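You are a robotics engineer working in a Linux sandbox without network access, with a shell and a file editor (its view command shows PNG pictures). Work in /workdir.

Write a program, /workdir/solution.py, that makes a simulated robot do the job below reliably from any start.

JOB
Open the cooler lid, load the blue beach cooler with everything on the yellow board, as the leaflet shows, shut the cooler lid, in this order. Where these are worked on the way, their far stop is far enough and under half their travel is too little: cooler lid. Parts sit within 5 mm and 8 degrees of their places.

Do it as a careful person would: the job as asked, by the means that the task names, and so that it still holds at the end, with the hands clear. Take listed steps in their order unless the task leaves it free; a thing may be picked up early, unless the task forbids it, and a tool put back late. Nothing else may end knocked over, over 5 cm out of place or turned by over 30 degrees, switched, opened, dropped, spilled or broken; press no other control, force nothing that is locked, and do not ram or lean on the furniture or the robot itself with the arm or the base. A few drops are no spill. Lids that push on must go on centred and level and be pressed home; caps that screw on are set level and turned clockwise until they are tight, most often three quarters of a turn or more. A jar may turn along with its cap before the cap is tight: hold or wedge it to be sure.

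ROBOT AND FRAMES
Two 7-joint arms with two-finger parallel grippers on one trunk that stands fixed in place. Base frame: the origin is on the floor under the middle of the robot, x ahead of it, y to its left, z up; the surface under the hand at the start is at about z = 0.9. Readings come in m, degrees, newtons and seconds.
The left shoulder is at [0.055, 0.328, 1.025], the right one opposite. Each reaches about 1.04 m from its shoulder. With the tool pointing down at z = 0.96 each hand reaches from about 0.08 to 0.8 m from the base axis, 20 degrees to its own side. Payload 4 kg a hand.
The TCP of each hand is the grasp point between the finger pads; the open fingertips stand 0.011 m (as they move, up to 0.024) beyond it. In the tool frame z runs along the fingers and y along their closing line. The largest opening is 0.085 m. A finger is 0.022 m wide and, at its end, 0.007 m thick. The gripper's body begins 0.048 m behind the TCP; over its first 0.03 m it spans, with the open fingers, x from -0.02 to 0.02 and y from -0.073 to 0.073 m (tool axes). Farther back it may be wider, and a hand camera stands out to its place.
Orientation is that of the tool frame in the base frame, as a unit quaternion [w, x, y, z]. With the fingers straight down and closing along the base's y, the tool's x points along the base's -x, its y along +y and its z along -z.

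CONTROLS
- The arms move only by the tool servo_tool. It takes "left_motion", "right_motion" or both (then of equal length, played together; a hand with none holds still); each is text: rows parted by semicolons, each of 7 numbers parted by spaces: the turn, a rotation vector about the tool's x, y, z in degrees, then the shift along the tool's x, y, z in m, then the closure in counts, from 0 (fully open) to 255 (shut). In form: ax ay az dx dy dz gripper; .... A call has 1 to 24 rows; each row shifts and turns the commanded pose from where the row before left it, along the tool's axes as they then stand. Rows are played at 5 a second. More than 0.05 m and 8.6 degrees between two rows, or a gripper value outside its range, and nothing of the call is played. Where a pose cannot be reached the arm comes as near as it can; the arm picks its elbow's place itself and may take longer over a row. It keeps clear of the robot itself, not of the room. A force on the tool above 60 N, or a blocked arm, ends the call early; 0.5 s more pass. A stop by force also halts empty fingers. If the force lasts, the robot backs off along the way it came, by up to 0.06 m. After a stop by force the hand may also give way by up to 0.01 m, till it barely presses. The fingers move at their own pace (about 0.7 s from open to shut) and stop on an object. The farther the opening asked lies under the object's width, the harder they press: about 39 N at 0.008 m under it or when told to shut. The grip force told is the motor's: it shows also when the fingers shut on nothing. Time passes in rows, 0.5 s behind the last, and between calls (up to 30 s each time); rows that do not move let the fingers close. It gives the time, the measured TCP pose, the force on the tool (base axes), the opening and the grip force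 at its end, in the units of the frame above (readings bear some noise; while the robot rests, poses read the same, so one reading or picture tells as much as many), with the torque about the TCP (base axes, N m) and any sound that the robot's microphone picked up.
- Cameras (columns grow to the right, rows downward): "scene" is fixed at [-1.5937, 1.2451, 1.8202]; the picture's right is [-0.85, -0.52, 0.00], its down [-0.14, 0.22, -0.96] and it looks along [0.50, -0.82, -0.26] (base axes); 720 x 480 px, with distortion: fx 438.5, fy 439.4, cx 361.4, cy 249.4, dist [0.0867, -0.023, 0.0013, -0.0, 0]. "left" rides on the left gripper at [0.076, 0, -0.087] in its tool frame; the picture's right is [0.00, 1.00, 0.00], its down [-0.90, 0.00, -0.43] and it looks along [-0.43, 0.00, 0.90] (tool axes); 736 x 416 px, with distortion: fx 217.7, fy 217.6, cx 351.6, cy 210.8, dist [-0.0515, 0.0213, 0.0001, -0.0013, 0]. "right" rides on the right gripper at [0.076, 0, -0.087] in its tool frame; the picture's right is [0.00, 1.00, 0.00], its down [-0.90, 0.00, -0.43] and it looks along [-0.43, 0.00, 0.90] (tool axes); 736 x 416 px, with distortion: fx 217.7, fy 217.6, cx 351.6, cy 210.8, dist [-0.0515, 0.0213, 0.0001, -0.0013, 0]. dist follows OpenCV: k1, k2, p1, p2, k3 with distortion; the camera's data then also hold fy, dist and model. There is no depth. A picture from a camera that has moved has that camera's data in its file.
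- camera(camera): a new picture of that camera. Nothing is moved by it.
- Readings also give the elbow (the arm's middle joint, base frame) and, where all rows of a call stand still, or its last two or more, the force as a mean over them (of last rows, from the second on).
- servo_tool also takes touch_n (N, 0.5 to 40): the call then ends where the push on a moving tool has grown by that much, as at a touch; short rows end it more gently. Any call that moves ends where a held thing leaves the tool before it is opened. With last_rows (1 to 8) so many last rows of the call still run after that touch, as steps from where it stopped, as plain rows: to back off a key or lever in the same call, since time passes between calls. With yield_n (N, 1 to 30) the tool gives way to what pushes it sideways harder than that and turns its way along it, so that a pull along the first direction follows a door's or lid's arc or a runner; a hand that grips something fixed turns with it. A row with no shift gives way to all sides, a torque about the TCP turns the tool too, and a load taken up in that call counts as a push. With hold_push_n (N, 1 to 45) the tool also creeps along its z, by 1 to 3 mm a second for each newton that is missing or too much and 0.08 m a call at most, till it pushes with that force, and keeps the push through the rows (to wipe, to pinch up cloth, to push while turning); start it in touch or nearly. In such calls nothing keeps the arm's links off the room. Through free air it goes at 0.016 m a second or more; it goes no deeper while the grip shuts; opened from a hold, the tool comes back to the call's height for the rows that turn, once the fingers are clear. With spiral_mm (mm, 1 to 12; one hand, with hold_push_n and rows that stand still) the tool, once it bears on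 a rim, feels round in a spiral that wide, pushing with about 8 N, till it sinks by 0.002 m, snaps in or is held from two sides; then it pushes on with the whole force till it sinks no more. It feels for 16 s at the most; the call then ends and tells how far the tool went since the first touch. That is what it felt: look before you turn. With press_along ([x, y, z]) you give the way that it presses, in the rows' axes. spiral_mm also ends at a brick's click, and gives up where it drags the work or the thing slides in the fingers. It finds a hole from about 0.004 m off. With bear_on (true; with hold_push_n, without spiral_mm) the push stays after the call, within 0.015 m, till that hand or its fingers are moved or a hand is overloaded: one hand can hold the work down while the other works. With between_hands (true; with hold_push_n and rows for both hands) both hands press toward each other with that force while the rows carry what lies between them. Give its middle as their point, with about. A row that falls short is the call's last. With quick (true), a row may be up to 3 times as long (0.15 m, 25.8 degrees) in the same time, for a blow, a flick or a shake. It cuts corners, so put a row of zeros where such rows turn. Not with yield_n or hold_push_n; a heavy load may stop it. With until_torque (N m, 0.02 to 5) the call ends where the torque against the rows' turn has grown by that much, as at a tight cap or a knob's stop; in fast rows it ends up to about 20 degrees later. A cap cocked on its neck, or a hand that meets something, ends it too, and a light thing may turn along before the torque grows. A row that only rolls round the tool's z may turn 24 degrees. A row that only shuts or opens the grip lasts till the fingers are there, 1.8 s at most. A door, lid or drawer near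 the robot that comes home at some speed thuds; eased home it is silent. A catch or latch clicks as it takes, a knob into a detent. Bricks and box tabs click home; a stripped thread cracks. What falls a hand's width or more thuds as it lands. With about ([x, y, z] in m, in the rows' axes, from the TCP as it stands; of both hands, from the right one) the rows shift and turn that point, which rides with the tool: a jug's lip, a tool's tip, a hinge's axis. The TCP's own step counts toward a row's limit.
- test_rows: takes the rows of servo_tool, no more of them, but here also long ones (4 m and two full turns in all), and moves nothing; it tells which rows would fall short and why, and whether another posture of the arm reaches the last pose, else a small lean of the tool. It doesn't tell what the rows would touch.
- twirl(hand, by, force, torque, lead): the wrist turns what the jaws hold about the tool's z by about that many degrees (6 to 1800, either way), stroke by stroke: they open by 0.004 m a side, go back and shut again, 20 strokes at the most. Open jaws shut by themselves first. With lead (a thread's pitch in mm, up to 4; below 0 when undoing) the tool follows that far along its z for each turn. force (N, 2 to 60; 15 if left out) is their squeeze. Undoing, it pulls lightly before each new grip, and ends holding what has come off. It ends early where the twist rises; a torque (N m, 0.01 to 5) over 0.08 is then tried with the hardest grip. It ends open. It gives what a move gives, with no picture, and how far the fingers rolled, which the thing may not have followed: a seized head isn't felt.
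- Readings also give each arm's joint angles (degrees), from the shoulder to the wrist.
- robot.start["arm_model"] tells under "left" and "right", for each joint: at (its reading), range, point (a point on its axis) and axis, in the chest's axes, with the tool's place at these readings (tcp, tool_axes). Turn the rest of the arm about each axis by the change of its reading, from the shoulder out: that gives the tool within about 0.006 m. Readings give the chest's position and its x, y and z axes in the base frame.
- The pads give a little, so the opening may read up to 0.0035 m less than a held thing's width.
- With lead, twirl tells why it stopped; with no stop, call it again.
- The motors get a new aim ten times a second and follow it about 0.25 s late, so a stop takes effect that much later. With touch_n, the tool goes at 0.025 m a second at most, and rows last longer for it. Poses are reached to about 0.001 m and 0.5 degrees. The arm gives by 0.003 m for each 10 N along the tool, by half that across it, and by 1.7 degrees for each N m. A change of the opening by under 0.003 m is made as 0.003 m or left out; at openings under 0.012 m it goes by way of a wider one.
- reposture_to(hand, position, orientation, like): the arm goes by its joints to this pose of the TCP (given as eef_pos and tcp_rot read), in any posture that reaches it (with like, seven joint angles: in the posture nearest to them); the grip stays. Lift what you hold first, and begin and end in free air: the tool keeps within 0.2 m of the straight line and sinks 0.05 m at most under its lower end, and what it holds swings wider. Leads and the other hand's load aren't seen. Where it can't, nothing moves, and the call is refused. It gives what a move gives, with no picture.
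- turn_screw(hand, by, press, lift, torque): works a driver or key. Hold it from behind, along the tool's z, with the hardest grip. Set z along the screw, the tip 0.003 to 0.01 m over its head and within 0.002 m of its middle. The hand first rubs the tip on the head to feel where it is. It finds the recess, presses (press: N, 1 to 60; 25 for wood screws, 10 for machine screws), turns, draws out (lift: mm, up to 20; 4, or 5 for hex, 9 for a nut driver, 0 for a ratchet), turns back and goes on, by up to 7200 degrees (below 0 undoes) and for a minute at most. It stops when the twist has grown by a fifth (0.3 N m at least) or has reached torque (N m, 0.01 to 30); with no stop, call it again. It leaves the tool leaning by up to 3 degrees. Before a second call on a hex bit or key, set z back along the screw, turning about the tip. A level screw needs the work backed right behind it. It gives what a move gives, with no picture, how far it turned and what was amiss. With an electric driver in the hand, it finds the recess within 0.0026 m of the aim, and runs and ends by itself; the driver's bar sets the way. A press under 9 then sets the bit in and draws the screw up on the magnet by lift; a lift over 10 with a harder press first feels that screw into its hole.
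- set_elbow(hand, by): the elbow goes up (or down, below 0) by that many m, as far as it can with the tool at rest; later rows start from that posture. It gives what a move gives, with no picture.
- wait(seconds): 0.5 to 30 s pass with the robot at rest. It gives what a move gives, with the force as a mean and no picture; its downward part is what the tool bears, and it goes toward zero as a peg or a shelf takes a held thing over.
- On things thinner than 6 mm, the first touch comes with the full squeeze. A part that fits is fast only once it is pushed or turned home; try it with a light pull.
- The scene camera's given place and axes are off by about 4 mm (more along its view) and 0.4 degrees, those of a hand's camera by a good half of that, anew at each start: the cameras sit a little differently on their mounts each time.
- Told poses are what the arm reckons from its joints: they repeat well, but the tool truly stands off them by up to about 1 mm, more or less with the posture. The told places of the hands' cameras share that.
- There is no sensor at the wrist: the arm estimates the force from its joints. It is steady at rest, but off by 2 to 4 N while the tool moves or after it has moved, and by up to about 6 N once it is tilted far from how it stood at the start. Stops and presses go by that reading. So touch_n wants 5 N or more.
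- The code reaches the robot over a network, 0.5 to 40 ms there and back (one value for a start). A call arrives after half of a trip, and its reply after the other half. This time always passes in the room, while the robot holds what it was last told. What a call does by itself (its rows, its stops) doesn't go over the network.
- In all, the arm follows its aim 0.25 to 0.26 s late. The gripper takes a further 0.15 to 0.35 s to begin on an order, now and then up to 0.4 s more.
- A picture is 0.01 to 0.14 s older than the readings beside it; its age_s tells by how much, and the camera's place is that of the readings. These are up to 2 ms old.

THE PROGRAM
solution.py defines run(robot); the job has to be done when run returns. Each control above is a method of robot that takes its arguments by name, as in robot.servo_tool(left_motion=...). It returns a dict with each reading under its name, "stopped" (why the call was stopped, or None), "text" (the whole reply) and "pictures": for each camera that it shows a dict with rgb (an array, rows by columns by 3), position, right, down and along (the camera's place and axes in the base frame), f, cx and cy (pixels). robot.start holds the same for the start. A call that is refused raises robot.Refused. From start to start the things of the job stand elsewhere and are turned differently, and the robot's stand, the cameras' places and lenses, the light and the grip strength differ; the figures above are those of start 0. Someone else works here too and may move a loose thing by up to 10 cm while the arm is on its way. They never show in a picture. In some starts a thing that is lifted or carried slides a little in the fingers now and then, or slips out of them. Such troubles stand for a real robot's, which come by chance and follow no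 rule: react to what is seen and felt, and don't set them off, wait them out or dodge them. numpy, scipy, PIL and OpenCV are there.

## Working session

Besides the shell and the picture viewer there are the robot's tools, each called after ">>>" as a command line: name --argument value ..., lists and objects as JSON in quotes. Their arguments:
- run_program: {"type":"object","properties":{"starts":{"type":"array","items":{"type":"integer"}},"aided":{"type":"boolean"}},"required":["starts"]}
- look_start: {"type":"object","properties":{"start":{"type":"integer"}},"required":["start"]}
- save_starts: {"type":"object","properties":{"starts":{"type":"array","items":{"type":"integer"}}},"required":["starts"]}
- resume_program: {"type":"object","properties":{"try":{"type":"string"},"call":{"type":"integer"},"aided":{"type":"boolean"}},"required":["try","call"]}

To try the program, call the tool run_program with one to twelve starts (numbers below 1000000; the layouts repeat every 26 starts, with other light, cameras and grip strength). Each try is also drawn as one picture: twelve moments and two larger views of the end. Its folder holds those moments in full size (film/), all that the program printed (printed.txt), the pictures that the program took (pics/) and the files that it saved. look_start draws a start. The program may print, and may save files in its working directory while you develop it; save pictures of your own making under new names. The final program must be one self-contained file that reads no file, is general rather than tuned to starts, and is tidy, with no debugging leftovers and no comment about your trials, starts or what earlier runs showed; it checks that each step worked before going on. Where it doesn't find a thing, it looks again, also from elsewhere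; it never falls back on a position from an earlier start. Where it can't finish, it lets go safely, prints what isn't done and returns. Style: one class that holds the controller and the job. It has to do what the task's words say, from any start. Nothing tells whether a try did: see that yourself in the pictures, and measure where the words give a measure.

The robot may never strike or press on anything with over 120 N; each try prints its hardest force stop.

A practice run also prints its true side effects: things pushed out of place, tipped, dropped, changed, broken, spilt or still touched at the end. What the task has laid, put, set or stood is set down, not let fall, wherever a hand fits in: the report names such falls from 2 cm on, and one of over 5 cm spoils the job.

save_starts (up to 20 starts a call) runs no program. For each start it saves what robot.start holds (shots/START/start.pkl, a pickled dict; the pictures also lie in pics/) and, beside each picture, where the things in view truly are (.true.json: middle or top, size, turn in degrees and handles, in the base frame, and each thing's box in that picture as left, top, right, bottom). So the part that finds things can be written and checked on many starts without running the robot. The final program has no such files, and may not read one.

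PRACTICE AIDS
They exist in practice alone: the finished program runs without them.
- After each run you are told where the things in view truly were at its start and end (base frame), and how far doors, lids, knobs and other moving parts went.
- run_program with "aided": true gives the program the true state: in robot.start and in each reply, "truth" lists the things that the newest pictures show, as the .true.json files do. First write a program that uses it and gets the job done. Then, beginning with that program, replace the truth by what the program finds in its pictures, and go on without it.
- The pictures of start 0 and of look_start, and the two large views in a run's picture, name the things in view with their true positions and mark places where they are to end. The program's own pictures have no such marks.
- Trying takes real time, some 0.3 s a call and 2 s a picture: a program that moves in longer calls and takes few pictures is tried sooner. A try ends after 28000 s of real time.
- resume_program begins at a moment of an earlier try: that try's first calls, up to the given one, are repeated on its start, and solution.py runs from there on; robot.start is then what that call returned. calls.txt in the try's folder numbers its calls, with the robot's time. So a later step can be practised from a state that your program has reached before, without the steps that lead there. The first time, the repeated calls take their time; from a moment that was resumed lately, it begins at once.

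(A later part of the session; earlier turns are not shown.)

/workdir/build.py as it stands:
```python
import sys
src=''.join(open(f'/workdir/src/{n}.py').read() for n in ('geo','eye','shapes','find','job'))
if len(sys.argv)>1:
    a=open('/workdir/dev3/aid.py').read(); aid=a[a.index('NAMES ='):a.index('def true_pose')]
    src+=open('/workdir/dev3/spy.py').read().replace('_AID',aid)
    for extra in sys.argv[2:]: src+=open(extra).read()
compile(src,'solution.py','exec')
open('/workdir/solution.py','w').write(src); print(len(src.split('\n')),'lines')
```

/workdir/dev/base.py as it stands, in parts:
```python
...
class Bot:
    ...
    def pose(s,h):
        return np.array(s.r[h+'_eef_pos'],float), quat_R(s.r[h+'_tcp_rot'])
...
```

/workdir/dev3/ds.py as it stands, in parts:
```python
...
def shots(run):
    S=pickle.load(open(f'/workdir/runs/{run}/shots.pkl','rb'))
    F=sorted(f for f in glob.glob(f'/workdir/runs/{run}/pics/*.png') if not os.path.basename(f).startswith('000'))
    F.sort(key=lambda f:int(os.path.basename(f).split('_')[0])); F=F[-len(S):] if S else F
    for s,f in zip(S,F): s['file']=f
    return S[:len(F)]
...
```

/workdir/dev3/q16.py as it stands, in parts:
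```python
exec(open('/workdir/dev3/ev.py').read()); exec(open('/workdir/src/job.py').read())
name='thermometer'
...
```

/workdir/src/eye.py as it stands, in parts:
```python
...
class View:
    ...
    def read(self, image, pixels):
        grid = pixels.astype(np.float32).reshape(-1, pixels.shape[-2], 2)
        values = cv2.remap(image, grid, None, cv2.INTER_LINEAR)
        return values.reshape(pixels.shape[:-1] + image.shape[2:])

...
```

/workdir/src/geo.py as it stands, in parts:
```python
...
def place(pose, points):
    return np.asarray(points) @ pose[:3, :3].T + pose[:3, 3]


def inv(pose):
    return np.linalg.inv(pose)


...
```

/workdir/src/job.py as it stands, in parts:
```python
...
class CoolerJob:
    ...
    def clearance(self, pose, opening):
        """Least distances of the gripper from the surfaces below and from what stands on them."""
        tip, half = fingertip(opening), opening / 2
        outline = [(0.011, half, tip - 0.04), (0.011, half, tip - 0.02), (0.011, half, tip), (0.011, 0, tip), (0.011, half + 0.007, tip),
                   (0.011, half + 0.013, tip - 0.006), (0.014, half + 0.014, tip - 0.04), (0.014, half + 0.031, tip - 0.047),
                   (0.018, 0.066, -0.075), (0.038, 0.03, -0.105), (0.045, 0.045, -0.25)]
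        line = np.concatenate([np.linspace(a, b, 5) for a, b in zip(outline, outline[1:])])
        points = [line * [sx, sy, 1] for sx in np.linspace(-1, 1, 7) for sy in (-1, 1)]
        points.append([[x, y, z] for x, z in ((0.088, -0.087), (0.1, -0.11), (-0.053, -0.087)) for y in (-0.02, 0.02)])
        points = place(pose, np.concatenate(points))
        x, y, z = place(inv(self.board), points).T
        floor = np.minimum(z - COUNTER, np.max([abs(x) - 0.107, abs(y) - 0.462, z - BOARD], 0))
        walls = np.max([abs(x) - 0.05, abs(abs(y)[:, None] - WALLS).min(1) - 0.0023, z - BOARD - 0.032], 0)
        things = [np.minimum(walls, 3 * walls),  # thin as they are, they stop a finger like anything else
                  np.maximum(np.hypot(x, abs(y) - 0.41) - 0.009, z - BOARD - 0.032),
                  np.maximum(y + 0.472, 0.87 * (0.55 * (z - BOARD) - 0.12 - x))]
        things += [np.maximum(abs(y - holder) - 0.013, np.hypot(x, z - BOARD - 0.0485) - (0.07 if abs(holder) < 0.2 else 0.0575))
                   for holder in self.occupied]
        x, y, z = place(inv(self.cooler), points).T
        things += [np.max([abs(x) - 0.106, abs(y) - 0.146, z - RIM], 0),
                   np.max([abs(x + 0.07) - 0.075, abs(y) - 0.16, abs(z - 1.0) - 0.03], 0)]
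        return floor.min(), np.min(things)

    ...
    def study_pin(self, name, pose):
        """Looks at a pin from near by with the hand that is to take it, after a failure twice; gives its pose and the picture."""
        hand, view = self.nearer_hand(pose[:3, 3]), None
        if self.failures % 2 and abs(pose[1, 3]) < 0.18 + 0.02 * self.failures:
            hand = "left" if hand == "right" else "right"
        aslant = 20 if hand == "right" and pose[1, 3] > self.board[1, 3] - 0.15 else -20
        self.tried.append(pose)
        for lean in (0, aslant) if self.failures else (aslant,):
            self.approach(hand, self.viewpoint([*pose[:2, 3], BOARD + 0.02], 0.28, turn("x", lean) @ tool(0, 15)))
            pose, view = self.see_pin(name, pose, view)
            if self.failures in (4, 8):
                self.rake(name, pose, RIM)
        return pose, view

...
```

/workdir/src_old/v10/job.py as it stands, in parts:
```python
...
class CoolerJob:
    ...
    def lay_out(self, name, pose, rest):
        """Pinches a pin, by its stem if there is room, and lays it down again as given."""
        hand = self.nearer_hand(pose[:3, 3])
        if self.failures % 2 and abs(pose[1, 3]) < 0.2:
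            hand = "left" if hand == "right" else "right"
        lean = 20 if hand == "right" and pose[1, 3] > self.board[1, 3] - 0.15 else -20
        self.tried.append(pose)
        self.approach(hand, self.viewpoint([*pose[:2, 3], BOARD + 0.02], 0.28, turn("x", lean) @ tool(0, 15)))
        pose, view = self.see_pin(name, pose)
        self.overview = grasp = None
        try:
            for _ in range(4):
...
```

>>> resume_program --try "061_start175" --call 157 --aided true

```text
start 175: the program ran to its end; ended at 1160 s after 429 calls; force stops 0; side effects: none; picture: runs/071_start175/film.png
truly, at the start (base frame, m): cooler lid middle [0.603, -0.205, 1.078], turned to -0.0 degrees (shut 0.0, open 108.0); cooler insert middle [0.348, -0.164, 0.973], turned 170.0 degrees; warming stone middle [0.351, 0.064, 0.965], turned -89.0 degrees; warming stone middle [0.357, -0.296, 0.965], turned -89.0 degrees; yellow tortilla pack middle [0.359, -0.371, 0.965], turned -89.0 degrees; blue tortilla pack middle [0.349, 0.219, 0.965], turned -89.0 degrees; red tortilla pack middle [0.36, -0.451, 0.965], turned -89.0 degrees; green tortilla pack middle [0.35, 0.139, 0.965], turned -89.0 degrees; dial thermometer middle [0.402, -0.546, 0.928], turned 116.0 degrees; table marker middle [0.444, 0.184, 0.918], turned -59.0 degrees; cooler handle middle [0.507, -0.205, 1.0], turned to 112.0 degrees (shut 112.0, open 0.0); dial middle [0.54, 0.34, 0.948], turned to 0.0 degrees (shut 0.0, open 355.0); kitchen timer middle [0.54, 0.34, 0.917], turned -100.0 degrees; beach cooler middle [0.605, -0.205, 0.982], turned -90.0 degrees; yellow parts board middle [0.354, -0.116, 0.922], turned -89.0 degrees; press lever middle [0.659, -0.459, 0.939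], turned to 183.0 degrees (shut 0.0, open 183.0)
truly, at the end (base frame, m): cooler lid middle [0.755, -0.208, 1.166], turned to 108.0 degrees (shut 0.0, open 108.0); cooler insert middle [0.604, -0.207, 0.979], turned 90.0 degrees; warming stone middle [0.606, -0.097, 0.991], turned -90.0 degrees; warming stone middle [0.603, -0.317, 0.991], turned -90.0 degrees; yellow tortilla pack middle [0.606, -0.128, 0.991], turned -90.0 degrees; blue tortilla pack middle [0.604, -0.172, 0.991], turned -90.0 degrees; red tortilla pack middle [0.604, -0.241, 0.991], turned -90.0 degrees; green tortilla pack middle [0.603, -0.286, 0.991], turned -90.0 degrees; dial thermometer middle [0.377, -0.635, 0.919], turned -130.0 degrees; table marker middle [0.444, 0.184, 0.918], turned -59.0 degrees; cooler handle middle [0.506, -0.207, 1.0], turned to 112.0 degrees (shut 112.0, open 0.0); yellow parts board middle [0.354, -0.116, 0.922], turned -89.0 degrees; tortilla middle [0.565, 0.1, 0.906], its own corners [[0.618, 0.055, 0.906], [0.61, 0.153, 0.906], [0.511, 0.145, 0.906], [0.52, 0.046, 0.906]], 100% lying open; white plate middle [0.565, 0.1, 0.91], turned -90.0 degrees; beach cooler middle [0.603, -0.207, 0.982], turned -90.0 degrees; dial middle [0.54, 0.34, 0.948], turned to 0.0 degrees (shut 0.0, open 355.0)
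truly, parts that move: cooler lid turns from 0 (shut) to 108 (open) degrees: -0 at the start, -0 to 108 on the way, 108 at the end; cooler handle turns from 112 (shut) to 0 (open) degrees: 112 at the start, 112 to 112 on the way, 112 at the end; dial turns from 0 (shut) to 355 (open) degrees: 0 at the start, 0 to 0 on the way, 0 at the end; press lever turns from 0 (shut) to 183 (open) degrees: 183 at the start, 183 to 183 on the way, 183 at the end; middle drawer slides from 0 (shut) to 380 (open) mm: 0 at the start, 0 to 0 on the way, 0 at the end; right drawer slides from 0 (shut) to 380 (open) mm: 0 at the start, 0 to 0 on the way, 0 at the end; left drawer slides from 0 (shut) to 380 (open) mm: 0 at the start, 0 to 0 on the way, 0 at the end; kitchen scale tare button slides from 0 (shut) to 2 (open) mm: -0 at the start, -0 to -0 on the way, -0 at the end
    lies (array([ 0.042, -0.431,  0.928]), 116.0, 90)
ROUND 0 True 0 44
drop 0.025 -0.343 13
thermometer: (fell)
   at 355 shot 9 fetch
    lies (array([ 0.042, -0.333,  0.95 ]), -89.0, 90)
ROUND 1 True 1 55
drop -0.007 -0.242 156
thermometer: (fell)
   at 449 shot 18 fetch
thermometer: the thermometer is no longer where it was
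   at 475 shot 22 fetch>study_pin>see_pin>see_pin
499 OFF pin thermometer [  1.  -5. -22.] -37
    lies (array([-0.008, -0.235,  0.95 ]), -11.0, 127)
ROUND 2 True 2 95
drop 0.012 -0.39 151
thermometer: (fell)
   at 581 shot 31 fetch
623 OFF locate thermometer [142. 638.   5.] 20
thermometer: the thermometer is no longer where it was
   at 627 shot 39 fetch>study_pin>see_pin>see_pin
672 OFF locate thermometer [143. 640.   6.] 20
thermometer: the thermometer is no longer where it was
   at 681 shot 47 fetch>study_pin>see_pin>see_pin
723 OFF locate thermometer [ 71. 815.  11.] -31
733 OFF pin thermometer [ 81. 805.   5.] 0
thermometer: the thermometer is no longer where it was
   at 736 shot 56 fetch>study_pin>see_pin>see_pin
778 OFF locate thermometer [141. 638.   6.] 20
thermometer: the thermometer is no longer where it was
   at 788 shot 64 fetch>study_pin>see_pin>see_pin
831 OFF locate thermometer [ 74. 827.   7.] 0
842 OFF pin thermometer [ 80. 798.   5.] 0
845 OFF pin thermometer [ 80. 789.   3.] -17
    lies (array([ 0.015, -0.518,  0.919]), -130.0, 90)
thermometer: the thermometer is no longer where it was
   at 853 shot 74 fetch>lay_out>see_pin>see_pin
896 OFF locate thermometer [138. 638.   6.] 20
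thermometer: the thermometer is no longer where it was
   at 905 shot 82 fetch>study_pin>see_pin>see_pin
thermometer: not found
   at 948 shot 89 fetch
995 OFF locate thermometer [141. 639.   6.] 20
thermometer: the thermometer is no longer where it was
   at 1006 shot 97 fetch>study_pin>see_pin>see_pin
1047 OFF locate thermometer [ 74. 804.  14.] 20
1058 OFF pin thermometer [ 85. 828.   9.] 0
thermometer: the thermometer is no longer where it was
   at 1061 shot 106 fetch>study_pin>see_pin>see_pin
1102 OFF locate thermometer [ 80. 832.   7.] 0
1107 OFF pin thermometer [ 79. 861.   6.] 0
thermometer: the thermometer is no longer where it was
   at 1110 shot 115 fetch>study_pin>see_pin>see_pin
1153 OFF locate thermometer [138. 638.   6.] 20
thermometer: the thermometer is no longer where it was
   at 1157 shot 123 fetch>study_pin>see_pin>see_pin
ROUND 3 False 11 579
```

```bash
cd /workdir && grep "ROUND\|lies\|drop" runs/070_start161/printed.txt | head -48 | awk '{printf "%s; ", $0} /ROUND/{print ""}' | sed 's/array//g; s/  */ /g'; cat > dev3/y7.py <<'E'
exec(open('/workdir/dev3/ev.py').read())
run='070_start161'; S=shots(run)
L=open(f'/workdir/runs/{run}/log.txt').read().split('\n')
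for i,s in enumerate(S):
    t=[t for t in s['truth'] if 'therm' in t['name']]
    if s['width']<0.05 and t and t[0].get('tilt',0)>170:
        nxt=[l for l in L if l and float(l.split()[0])>s['time'] and 'feel take' in l][0]
        print(i,s['hand'],place(inv(s['board']),t[0]['centre']).round(3),'z',s['tcp'][:3,2].round(2),'x',s['tcp'][:3,0].round(2),nxt[7:150])
E
python3 dev3/y7.py
```

```text
 lies (([ 0.054, -0.406, 0.927]), 15.0, 90); ROUND 0 True 0 34; 
drop -0.016 -0.213 -73; lies (([-0.019, -0.216, 0.94 ]), 167.0, 180); ROUND 1 True 1 72; 
drop -0.025 -0.325 203; lies (([-0.043, -0.339, 0.951]), 104.0, 90); ROUND 2 True 1 56; 
drop 0.005 -0.308 -10; lies (([ 0.048, -0.282, 0.922]), 46.0, 76); ROUND 3 True 1 45; 
drop 0.011 -0.251 16; lies (([ 0.016, -0.236, 0.949]), 176.0, 126); ROUND 4 True 1 48; 
drop -0.025 -0.244 6; lies (([ 0.002, -0.259, 0.934]), 68.0, 41); ROUND 5 True 1 46; 
drop -0.015 -0.336 23; lies (([-0.001, -0.335, 0.947]), 98.0, 83); ROUND 6 True 1 46; 
drop -0.031 -0.317 25; lies (([ 0.001, -0.316, 0.949]), -161.0, 124); ROUND 7 True 1 56; 
drop 0.028 -0.313 6; lies (([ 0.001, -0.292, 0.94 ]), 66.0, 180); lies (([ 0.001, -0.292, 0.94 ]), 66.0, 180); lies (([ 0.001, -0.292, 0.94 ]), 66.0, 180); lies (([ 0.077, -0.292, 0.94 ]), 53.0, 180); lies (([ 0.151, -0.295, 0.91 ]), 107.0, 73); ROUND 8 True 6 265; 
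drop 0.007 -0.274 -13; lies (([ 0.043, -0.286, 0.922]), 87.0, 73); lies (([ 0.092, -0.3 , 0.919]), 26.0, 66); ROUND 9 True 2 75; 
drop 0.026 -0.297 148; lies (([ 0.029, -0.293, 0.94 ]), -26.0, 180); lies (([ 0.029, -0.293, 0.94 ]), -26.0, 180); lies (([ 0.029, -0.293, 0.94 ]), -26.0, 180); lies (([ 0.078, -0.294, 0.94 ]), -34.0, 180); lies (([ 0.078, -0.294, 0.94 ]), -34.0, 180); ROUND 10 False 11 452; 
14 right [-0.019 -0.216  0.94 ] z [ 0.25 -0.93 -0.26] x [ 0.06 -0.25  0.97] feel take r [ 0.358 -0.205  0.967] e [-0.1  0.3 -0.6] F [0.0, -3.0, -3.1] w 0.016 0.0 J [  76   48   21  103   36   90 -148] 
77 right [ 0.001 -0.292  0.94 ] z [-0.   -0.97 -0.26] x [ 0.01 -0.26  0.97] feel take r [ 0.382 -0.281  0.967] e [ 0.6 18.4  4.5] F [0.8, 1.8, -2.1] w 0.016 0.1 J [  63   49   23   99   34   93 -146] stopped in row 4 (r
82 right [ 0.001 -0.292  0.94 ] z [ 0.01 -0.97 -0.25] x [-0.01 -0.25  0.97] feel take r [ 0.382 -0.281  0.966] e [ 0.3 19.6  4.6] F [3.0, 0.3, -1.2] w 0.0163 0.0 J [  63   49   23   98   34   93 -146] stopped in row 5 (
87 right [ 0.001 -0.292  0.94 ] z [ 0.01 -0.97 -0.26] x [-0.01 -0.26  0.97] feel take r [ 0.382 -0.28   0.967] e [ 0.6 18.2  4.8] F [-0.1, -1.4, -1.7] w 0.0157 0.0 J [  63   49   23   98   34   93 -146] stopped in row 4
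126 right [ 0.029 -0.293  0.94 ] z [-0.   -0.97 -0.25] x [-0.01 -0.25  0.97] feel take r [ 0.41  -0.282  0.966] e [ 1.2 20.3  3.9] F [0.6, -1.6, -1.7] w 0.0157 0.0 J [  61   51   24   94   35   93 -143] stopped in row 4 
131 right [ 0.029 -0.293  0.94 ] z [-0.   -0.97 -0.25] x [ 0.01 -0.25  0.97] feel take r [ 0.41  -0.281  0.967] e [-0.2 19.2  4. ] F [-0.5, -1.6, -0.7] w 0.0157 0.0 J [  60   51   22   95   36   94 -144] stopped in row 4
136 right [ 0.029 -0.293  0.94 ] z [-0.   -0.97 -0.25] x [-0.   -0.25  0.97] feel take r [ 0.41  -0.282  0.967] e [ 1.  19.7  4.3] F [-0.4, 0.7, -1.2] w 0.0157 0.1 J [  61   51   23   95   35   93 -143] stopped in row 5 
144 right [ 0.078 -0.294  0.94 ] z [ 0.68 -0.69 -0.26] x [ 0.19 -0.18  0.97] feel take r [ 0.45  -0.283  0.967] e [-4.5  9.4  4.3] F [0.5, 0.5, 0.7] w 0.016 0.1 J [  56   39    5  118   62   80 -158] stopped in row 6 (ri
149 right [ 0.078 -0.294  0.94 ] z [ 0.68 -0.69 -0.25] x [ 0.17 -0.18  0.97] feel take r [ 0.448 -0.288  0.966] e [-16.   14.4   7.1] F [-1.5, -1.5, 3.1] w 0.0157 0.0 J [  55   37   -6  132   74   81 -170] stopped in row
```

```bash
cd /workdir && python3 - <<'E'
s=open('src/job.py').read()
s=s.replace("abs(pose[1, 3]) < 0.18 + 0.02 * self.failures","abs(pose[1, 3]) < 0.2")
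s=s.replace("""        points.append([[x, y, z] for x, z in ((0.088, -0.087), (0.1, -0.11), (-0.053, -0.087)) for y in (-0.02, 0.02)])
""","""        bulges = (0.088, -0.087), (0.1, -0.11), (-0.056, -0.082), (-0.056, -0.087), (-0.056, -0.092), (-0.056, -0.097)
        points.append([[x, y, z] for x, z in bulges for y in (-0.02, 0, 0.02)])
""")
open('src/job.py','w').write(s)
E
python3 dev3/res2.py 0.653 -0.059 0.383 -0.004 7 thermometer 7 14
```

```text
1621 lines
```

>>> resume_program --try "061_start161" --call 173 --aided true

```text
start 161: the program ran to its end; ended at 1983 s after 1109 calls; force stops 0; side effects: cl gauge on the floor; picture: runs/072_start161/film.png
truly, at the start (base frame, m): cooler lid middle [0.653, -0.055, 1.078], turned to -0.0 degrees (shut 0.0, open 108.0); cooler insert middle [0.395, -0.018, 0.973], turned 88.0 degrees; warming stone middle [0.383, 0.177, 0.965], turned -90.0 degrees; warming stone middle [0.38, -0.183, 0.965], turned -90.0 degrees; yellow tortilla pack middle [0.38, -0.258, 0.965], turned -90.0 degrees; blue tortilla pack middle [0.384, 0.332, 0.965], turned -90.0 degrees; red tortilla pack middle [0.379, -0.338, 0.965], turned -90.0 degrees; green tortilla pack middle [0.383, 0.252, 0.965], turned -90.0 degrees; dial thermometer middle [0.434, -0.411, 0.928], turned 15.0 degrees; table marker middle [0.318, 0.419, 0.918], turned 135.0 degrees; dial middle [0.59, 0.49, 0.948], turned to 0.0 degrees (shut 0.0, open 355.0); tortilla middle [0.615, 0.25, 0.906], its own corners [[0.668, 0.205, 0.906], [0.66, 0.303, 0.906], [0.561, 0.295, 0.906], [0.57, 0.196, 0.906]], 100% lying open; white plate middle [0.615, 0.25, 0.91], turned -90.0 degrees; kitchen timer middle [0.59, 0.49, 0.917], turned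 -100.0 degrees; cooler handle middle [0.557, -0.055, 1.0], turned to 112.0 degrees (shut 112.0, open 0.0); left drawer middle [0.419, 0.305, 0.754], slid to 0.0 (shut 0.0, open 0.38)
truly, at the end (base frame, m): cooler lid middle [0.807, -0.057, 1.166], turned to 108.0 degrees (shut 0.0, open 108.0); cooler insert middle [0.655, -0.059, 0.979], turned 90.0 degrees; warming stone middle [0.654, 0.05, 0.991], turned -90.0 degrees; warming stone middle [0.655, -0.169, 0.991], turned -90.0 degrees; yellow tortilla pack middle [0.655, 0.02, 0.991], turned -90.0 degrees; blue tortilla pack middle [0.655, -0.024, 0.991], turned -89.0 degrees; red tortilla pack middle [0.654, -0.094, 0.991], turned -90.0 degrees; green tortilla pack middle [0.655, -0.137, 0.991], turned -90.0 degrees; dial thermometer middle [0.27, -0.03, 0.016], turned -111.0 degrees; table marker middle [0.318, 0.419, 0.918], turned 135.0 degrees; cooler leaflet middle [0.375, -0.69, 1.033], turned -90.0 degrees; yellow parts board middle [0.381, -0.003, 0.922], turned -90.0 degrees
truly, parts that move: cooler lid turns from 0 (shut) to 108 (open) degrees: -0 at the start, -0 to 108 on the way, 108 at the end; dial turns from 0 (shut) to 355 (open) degrees: 0 at the start, 0 to 0 on the way, 0 at the end; cooler handle turns from 112 (shut) to 0 (open) degrees: 112 at the start, 112 to 112 on the way, 112 at the end; left drawer slides from 0 (shut) to 380 (open) mm: 0 at the start, 0 to 0 on the way, 0 at the end; press lever turns from 0 (shut) to 183 (open) degrees: 183 at the start, 183 to 183 on the way, 183 at the end; middle drawer slides from 0 (shut) to 380 (open) mm: 0 at the start, 0 to 0 on the way, 0 at the end; right drawer slides from 0 (shut) to 380 (open) mm: 0 at the start, 0 to 0 on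 the way, 0 at the end
015, -0.373,  0.94 ]), -66.0, 180)
ROUND 2 True 1 63
drop -0.016 -0.262 3
thermometer: (fell)
   at 945 shot 83 fetch
    lies (array([ 0.003, -0.259,  0.934]), -154.0, 43)
ROUND 3 True 1 42
drop 0.004 -0.271 -40
thermometer: (fell)
   at 1021 shot 92 fetch
1046 OFF pin thermometer [  3.   3. -21.] -27
1049 OFF pin thermometer [ 1. -3. -3.] 8
    lies (array([ 0.018, -0.271,  0.948]), 165.0, 117)
1057 OFF pin thermometer [-1.  1.  1.] -26
ROUND 4 True 1 62
drop 0.039 -0.299 -7
thermometer: (fell)
   at 1114 shot 101 fetch
    lies (array([ 0.02 , -0.295,  0.94 ]), -66.0, 180)
thermometer: the thermometer was caught at the holders and had to be pushed out
   at 1147 shot 105 fetch>lay_out>rake
    lies (array([ 0.078, -0.296,  0.94 ]), -56.0, 180)
thermometer: the thermometer was caught at the holders and had to be pushed out
   at 1178 shot 109 fetch>lay_out>rake
    lies (array([ 0.154, -0.295,  0.91 ]), -102.0, 73)
ROUND 5 True 3 131
drop -0.037 -0.161 -6
thermometer: (fell)
   at 1275 shot 123 fetch
    lies (array([0.114, 0.049, 0.927]), 56.0, 90)
ROUND 6 True 1 66
drop 0.01 -0.37 -46
thermometer: (fell)
   at 1384 shot 134 fetch
    lies (array([ 0.012, -0.41 ,  0.927]), 16.0, 90)
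ROUND 7 True 1 64
drop -0.025 -0.153 156
thermometer: (fell)
   at 1477 shot 143 fetch
thermometer: the thermometer is no longer where it was
   at 1514 shot 152 fetch>study_pin>see_pin>see_pin
thermometer: the thermometer is no longer where it was
   at 1567 shot 161 fetch>study_pin>see_pin>see_pin
thermometer: the thermometer is no longer where it was
   at 1607 shot 170 fetch>study_pin>see_pin>see_pin
thermometer: the thermometer is no longer where it was
   at 1663 shot 179 fetch>study_pin>see_pin>see_pin
thermometer: the thermometer is no longer where it was
   at 1707 shot 188 fetch>study_pin>see_pin>see_pin
thermometer: the thermometer is no longer where it was
   at 1750 shot 197 fetch>study_pin>see_pin>see_pin
thermometer: the thermometer is no longer where it was
   at 1785 shot 205 fetch>study_pin>see_pin>see_pin
thermometer: the thermometer is no longer where it was
   at 1832 shot 213 fetch>study_pin>see_pin>see_pin
thermometer: the thermometer is no longer where it was
   at 1878 shot 221 fetch>study_pin>see_pin>see_pin
    lies []
thermometer: the thermometer is no longer where it was
   at 1933 shot 231 fetch>lay_out>see_pin>see_pin
thermometer: the thermometer is no longer where it was
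   at 1981 shot 240 fetch>study_pin>see_pin>see_pin
ROUND 8 False 11 506
```

```bash
cd /workdir && grep "ROUND\|lies\|drop" runs/072_start161/printed.txt | awk '{printf "%s; ", $0} /ROUND/{print ""}' | sed 's/array//g; s/  */ /g'
```

```text
 lies (([ 0.054, -0.406, 0.927]), 15.0, 90); ROUND 0 True 0 37; 
drop 0.032 -0.3 153; lies (([ 0.036, -0.285, 0.943]), 35.0, 142); lies (([ 0.078, -0.304, 0.94 ]), 145.0, 180); lies (([ 0.15 , -0.302, 0.91 ]), 71.0, 73); lies (([ 0.15 , -0.302, 0.91 ]), 71.0, 73); ROUND 1 True 8 415; 
drop -0.04 -0.36 220; lies (([-0.015, -0.373, 0.94 ]), -66.0, 180); ROUND 2 True 1 63; 
drop -0.016 -0.262 3; lies (([ 0.003, -0.259, 0.934]), -154.0, 43); ROUND 3 True 1 42; 
drop 0.004 -0.271 -40; lies (([ 0.018, -0.271, 0.948]), 165.0, 117); ROUND 4 True 1 62; 
drop 0.039 -0.299 -7; lies (([ 0.02 , -0.295, 0.94 ]), -66.0, 180); lies (([ 0.078, -0.296, 0.94 ]), -56.0, 180); lies (([ 0.154, -0.295, 0.91 ]), -102.0, 73); ROUND 5 True 3 131; 
drop -0.037 -0.161 -6; lies (([0.114, 0.049, 0.927]), 56.0, 90); ROUND 6 True 1 66; 
drop 0.01 -0.37 -46; lies (([ 0.012, -0.41 , 0.927]), 16.0, 90); ROUND 7 True 1 64; 
drop -0.025 -0.153 156; lies []; ROUND 8 False 11 506; 
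```

```bash
cd /workdir && ls && python3 build.py && wc -l solution.py && awk 'length>140' solution.py | head && python3 -m py_compile solution.py && grep -n -i "spy\|truth\|debug\|open(\|pickle\|save" solution.py | head -20
```

```text
build.py
dev
dev2
dev3
pics
runs
shots
solution.py
src
src_old
start0
tools_m.py
v
1514 lines
1513 solution.py
945:    def is_open(self):
```

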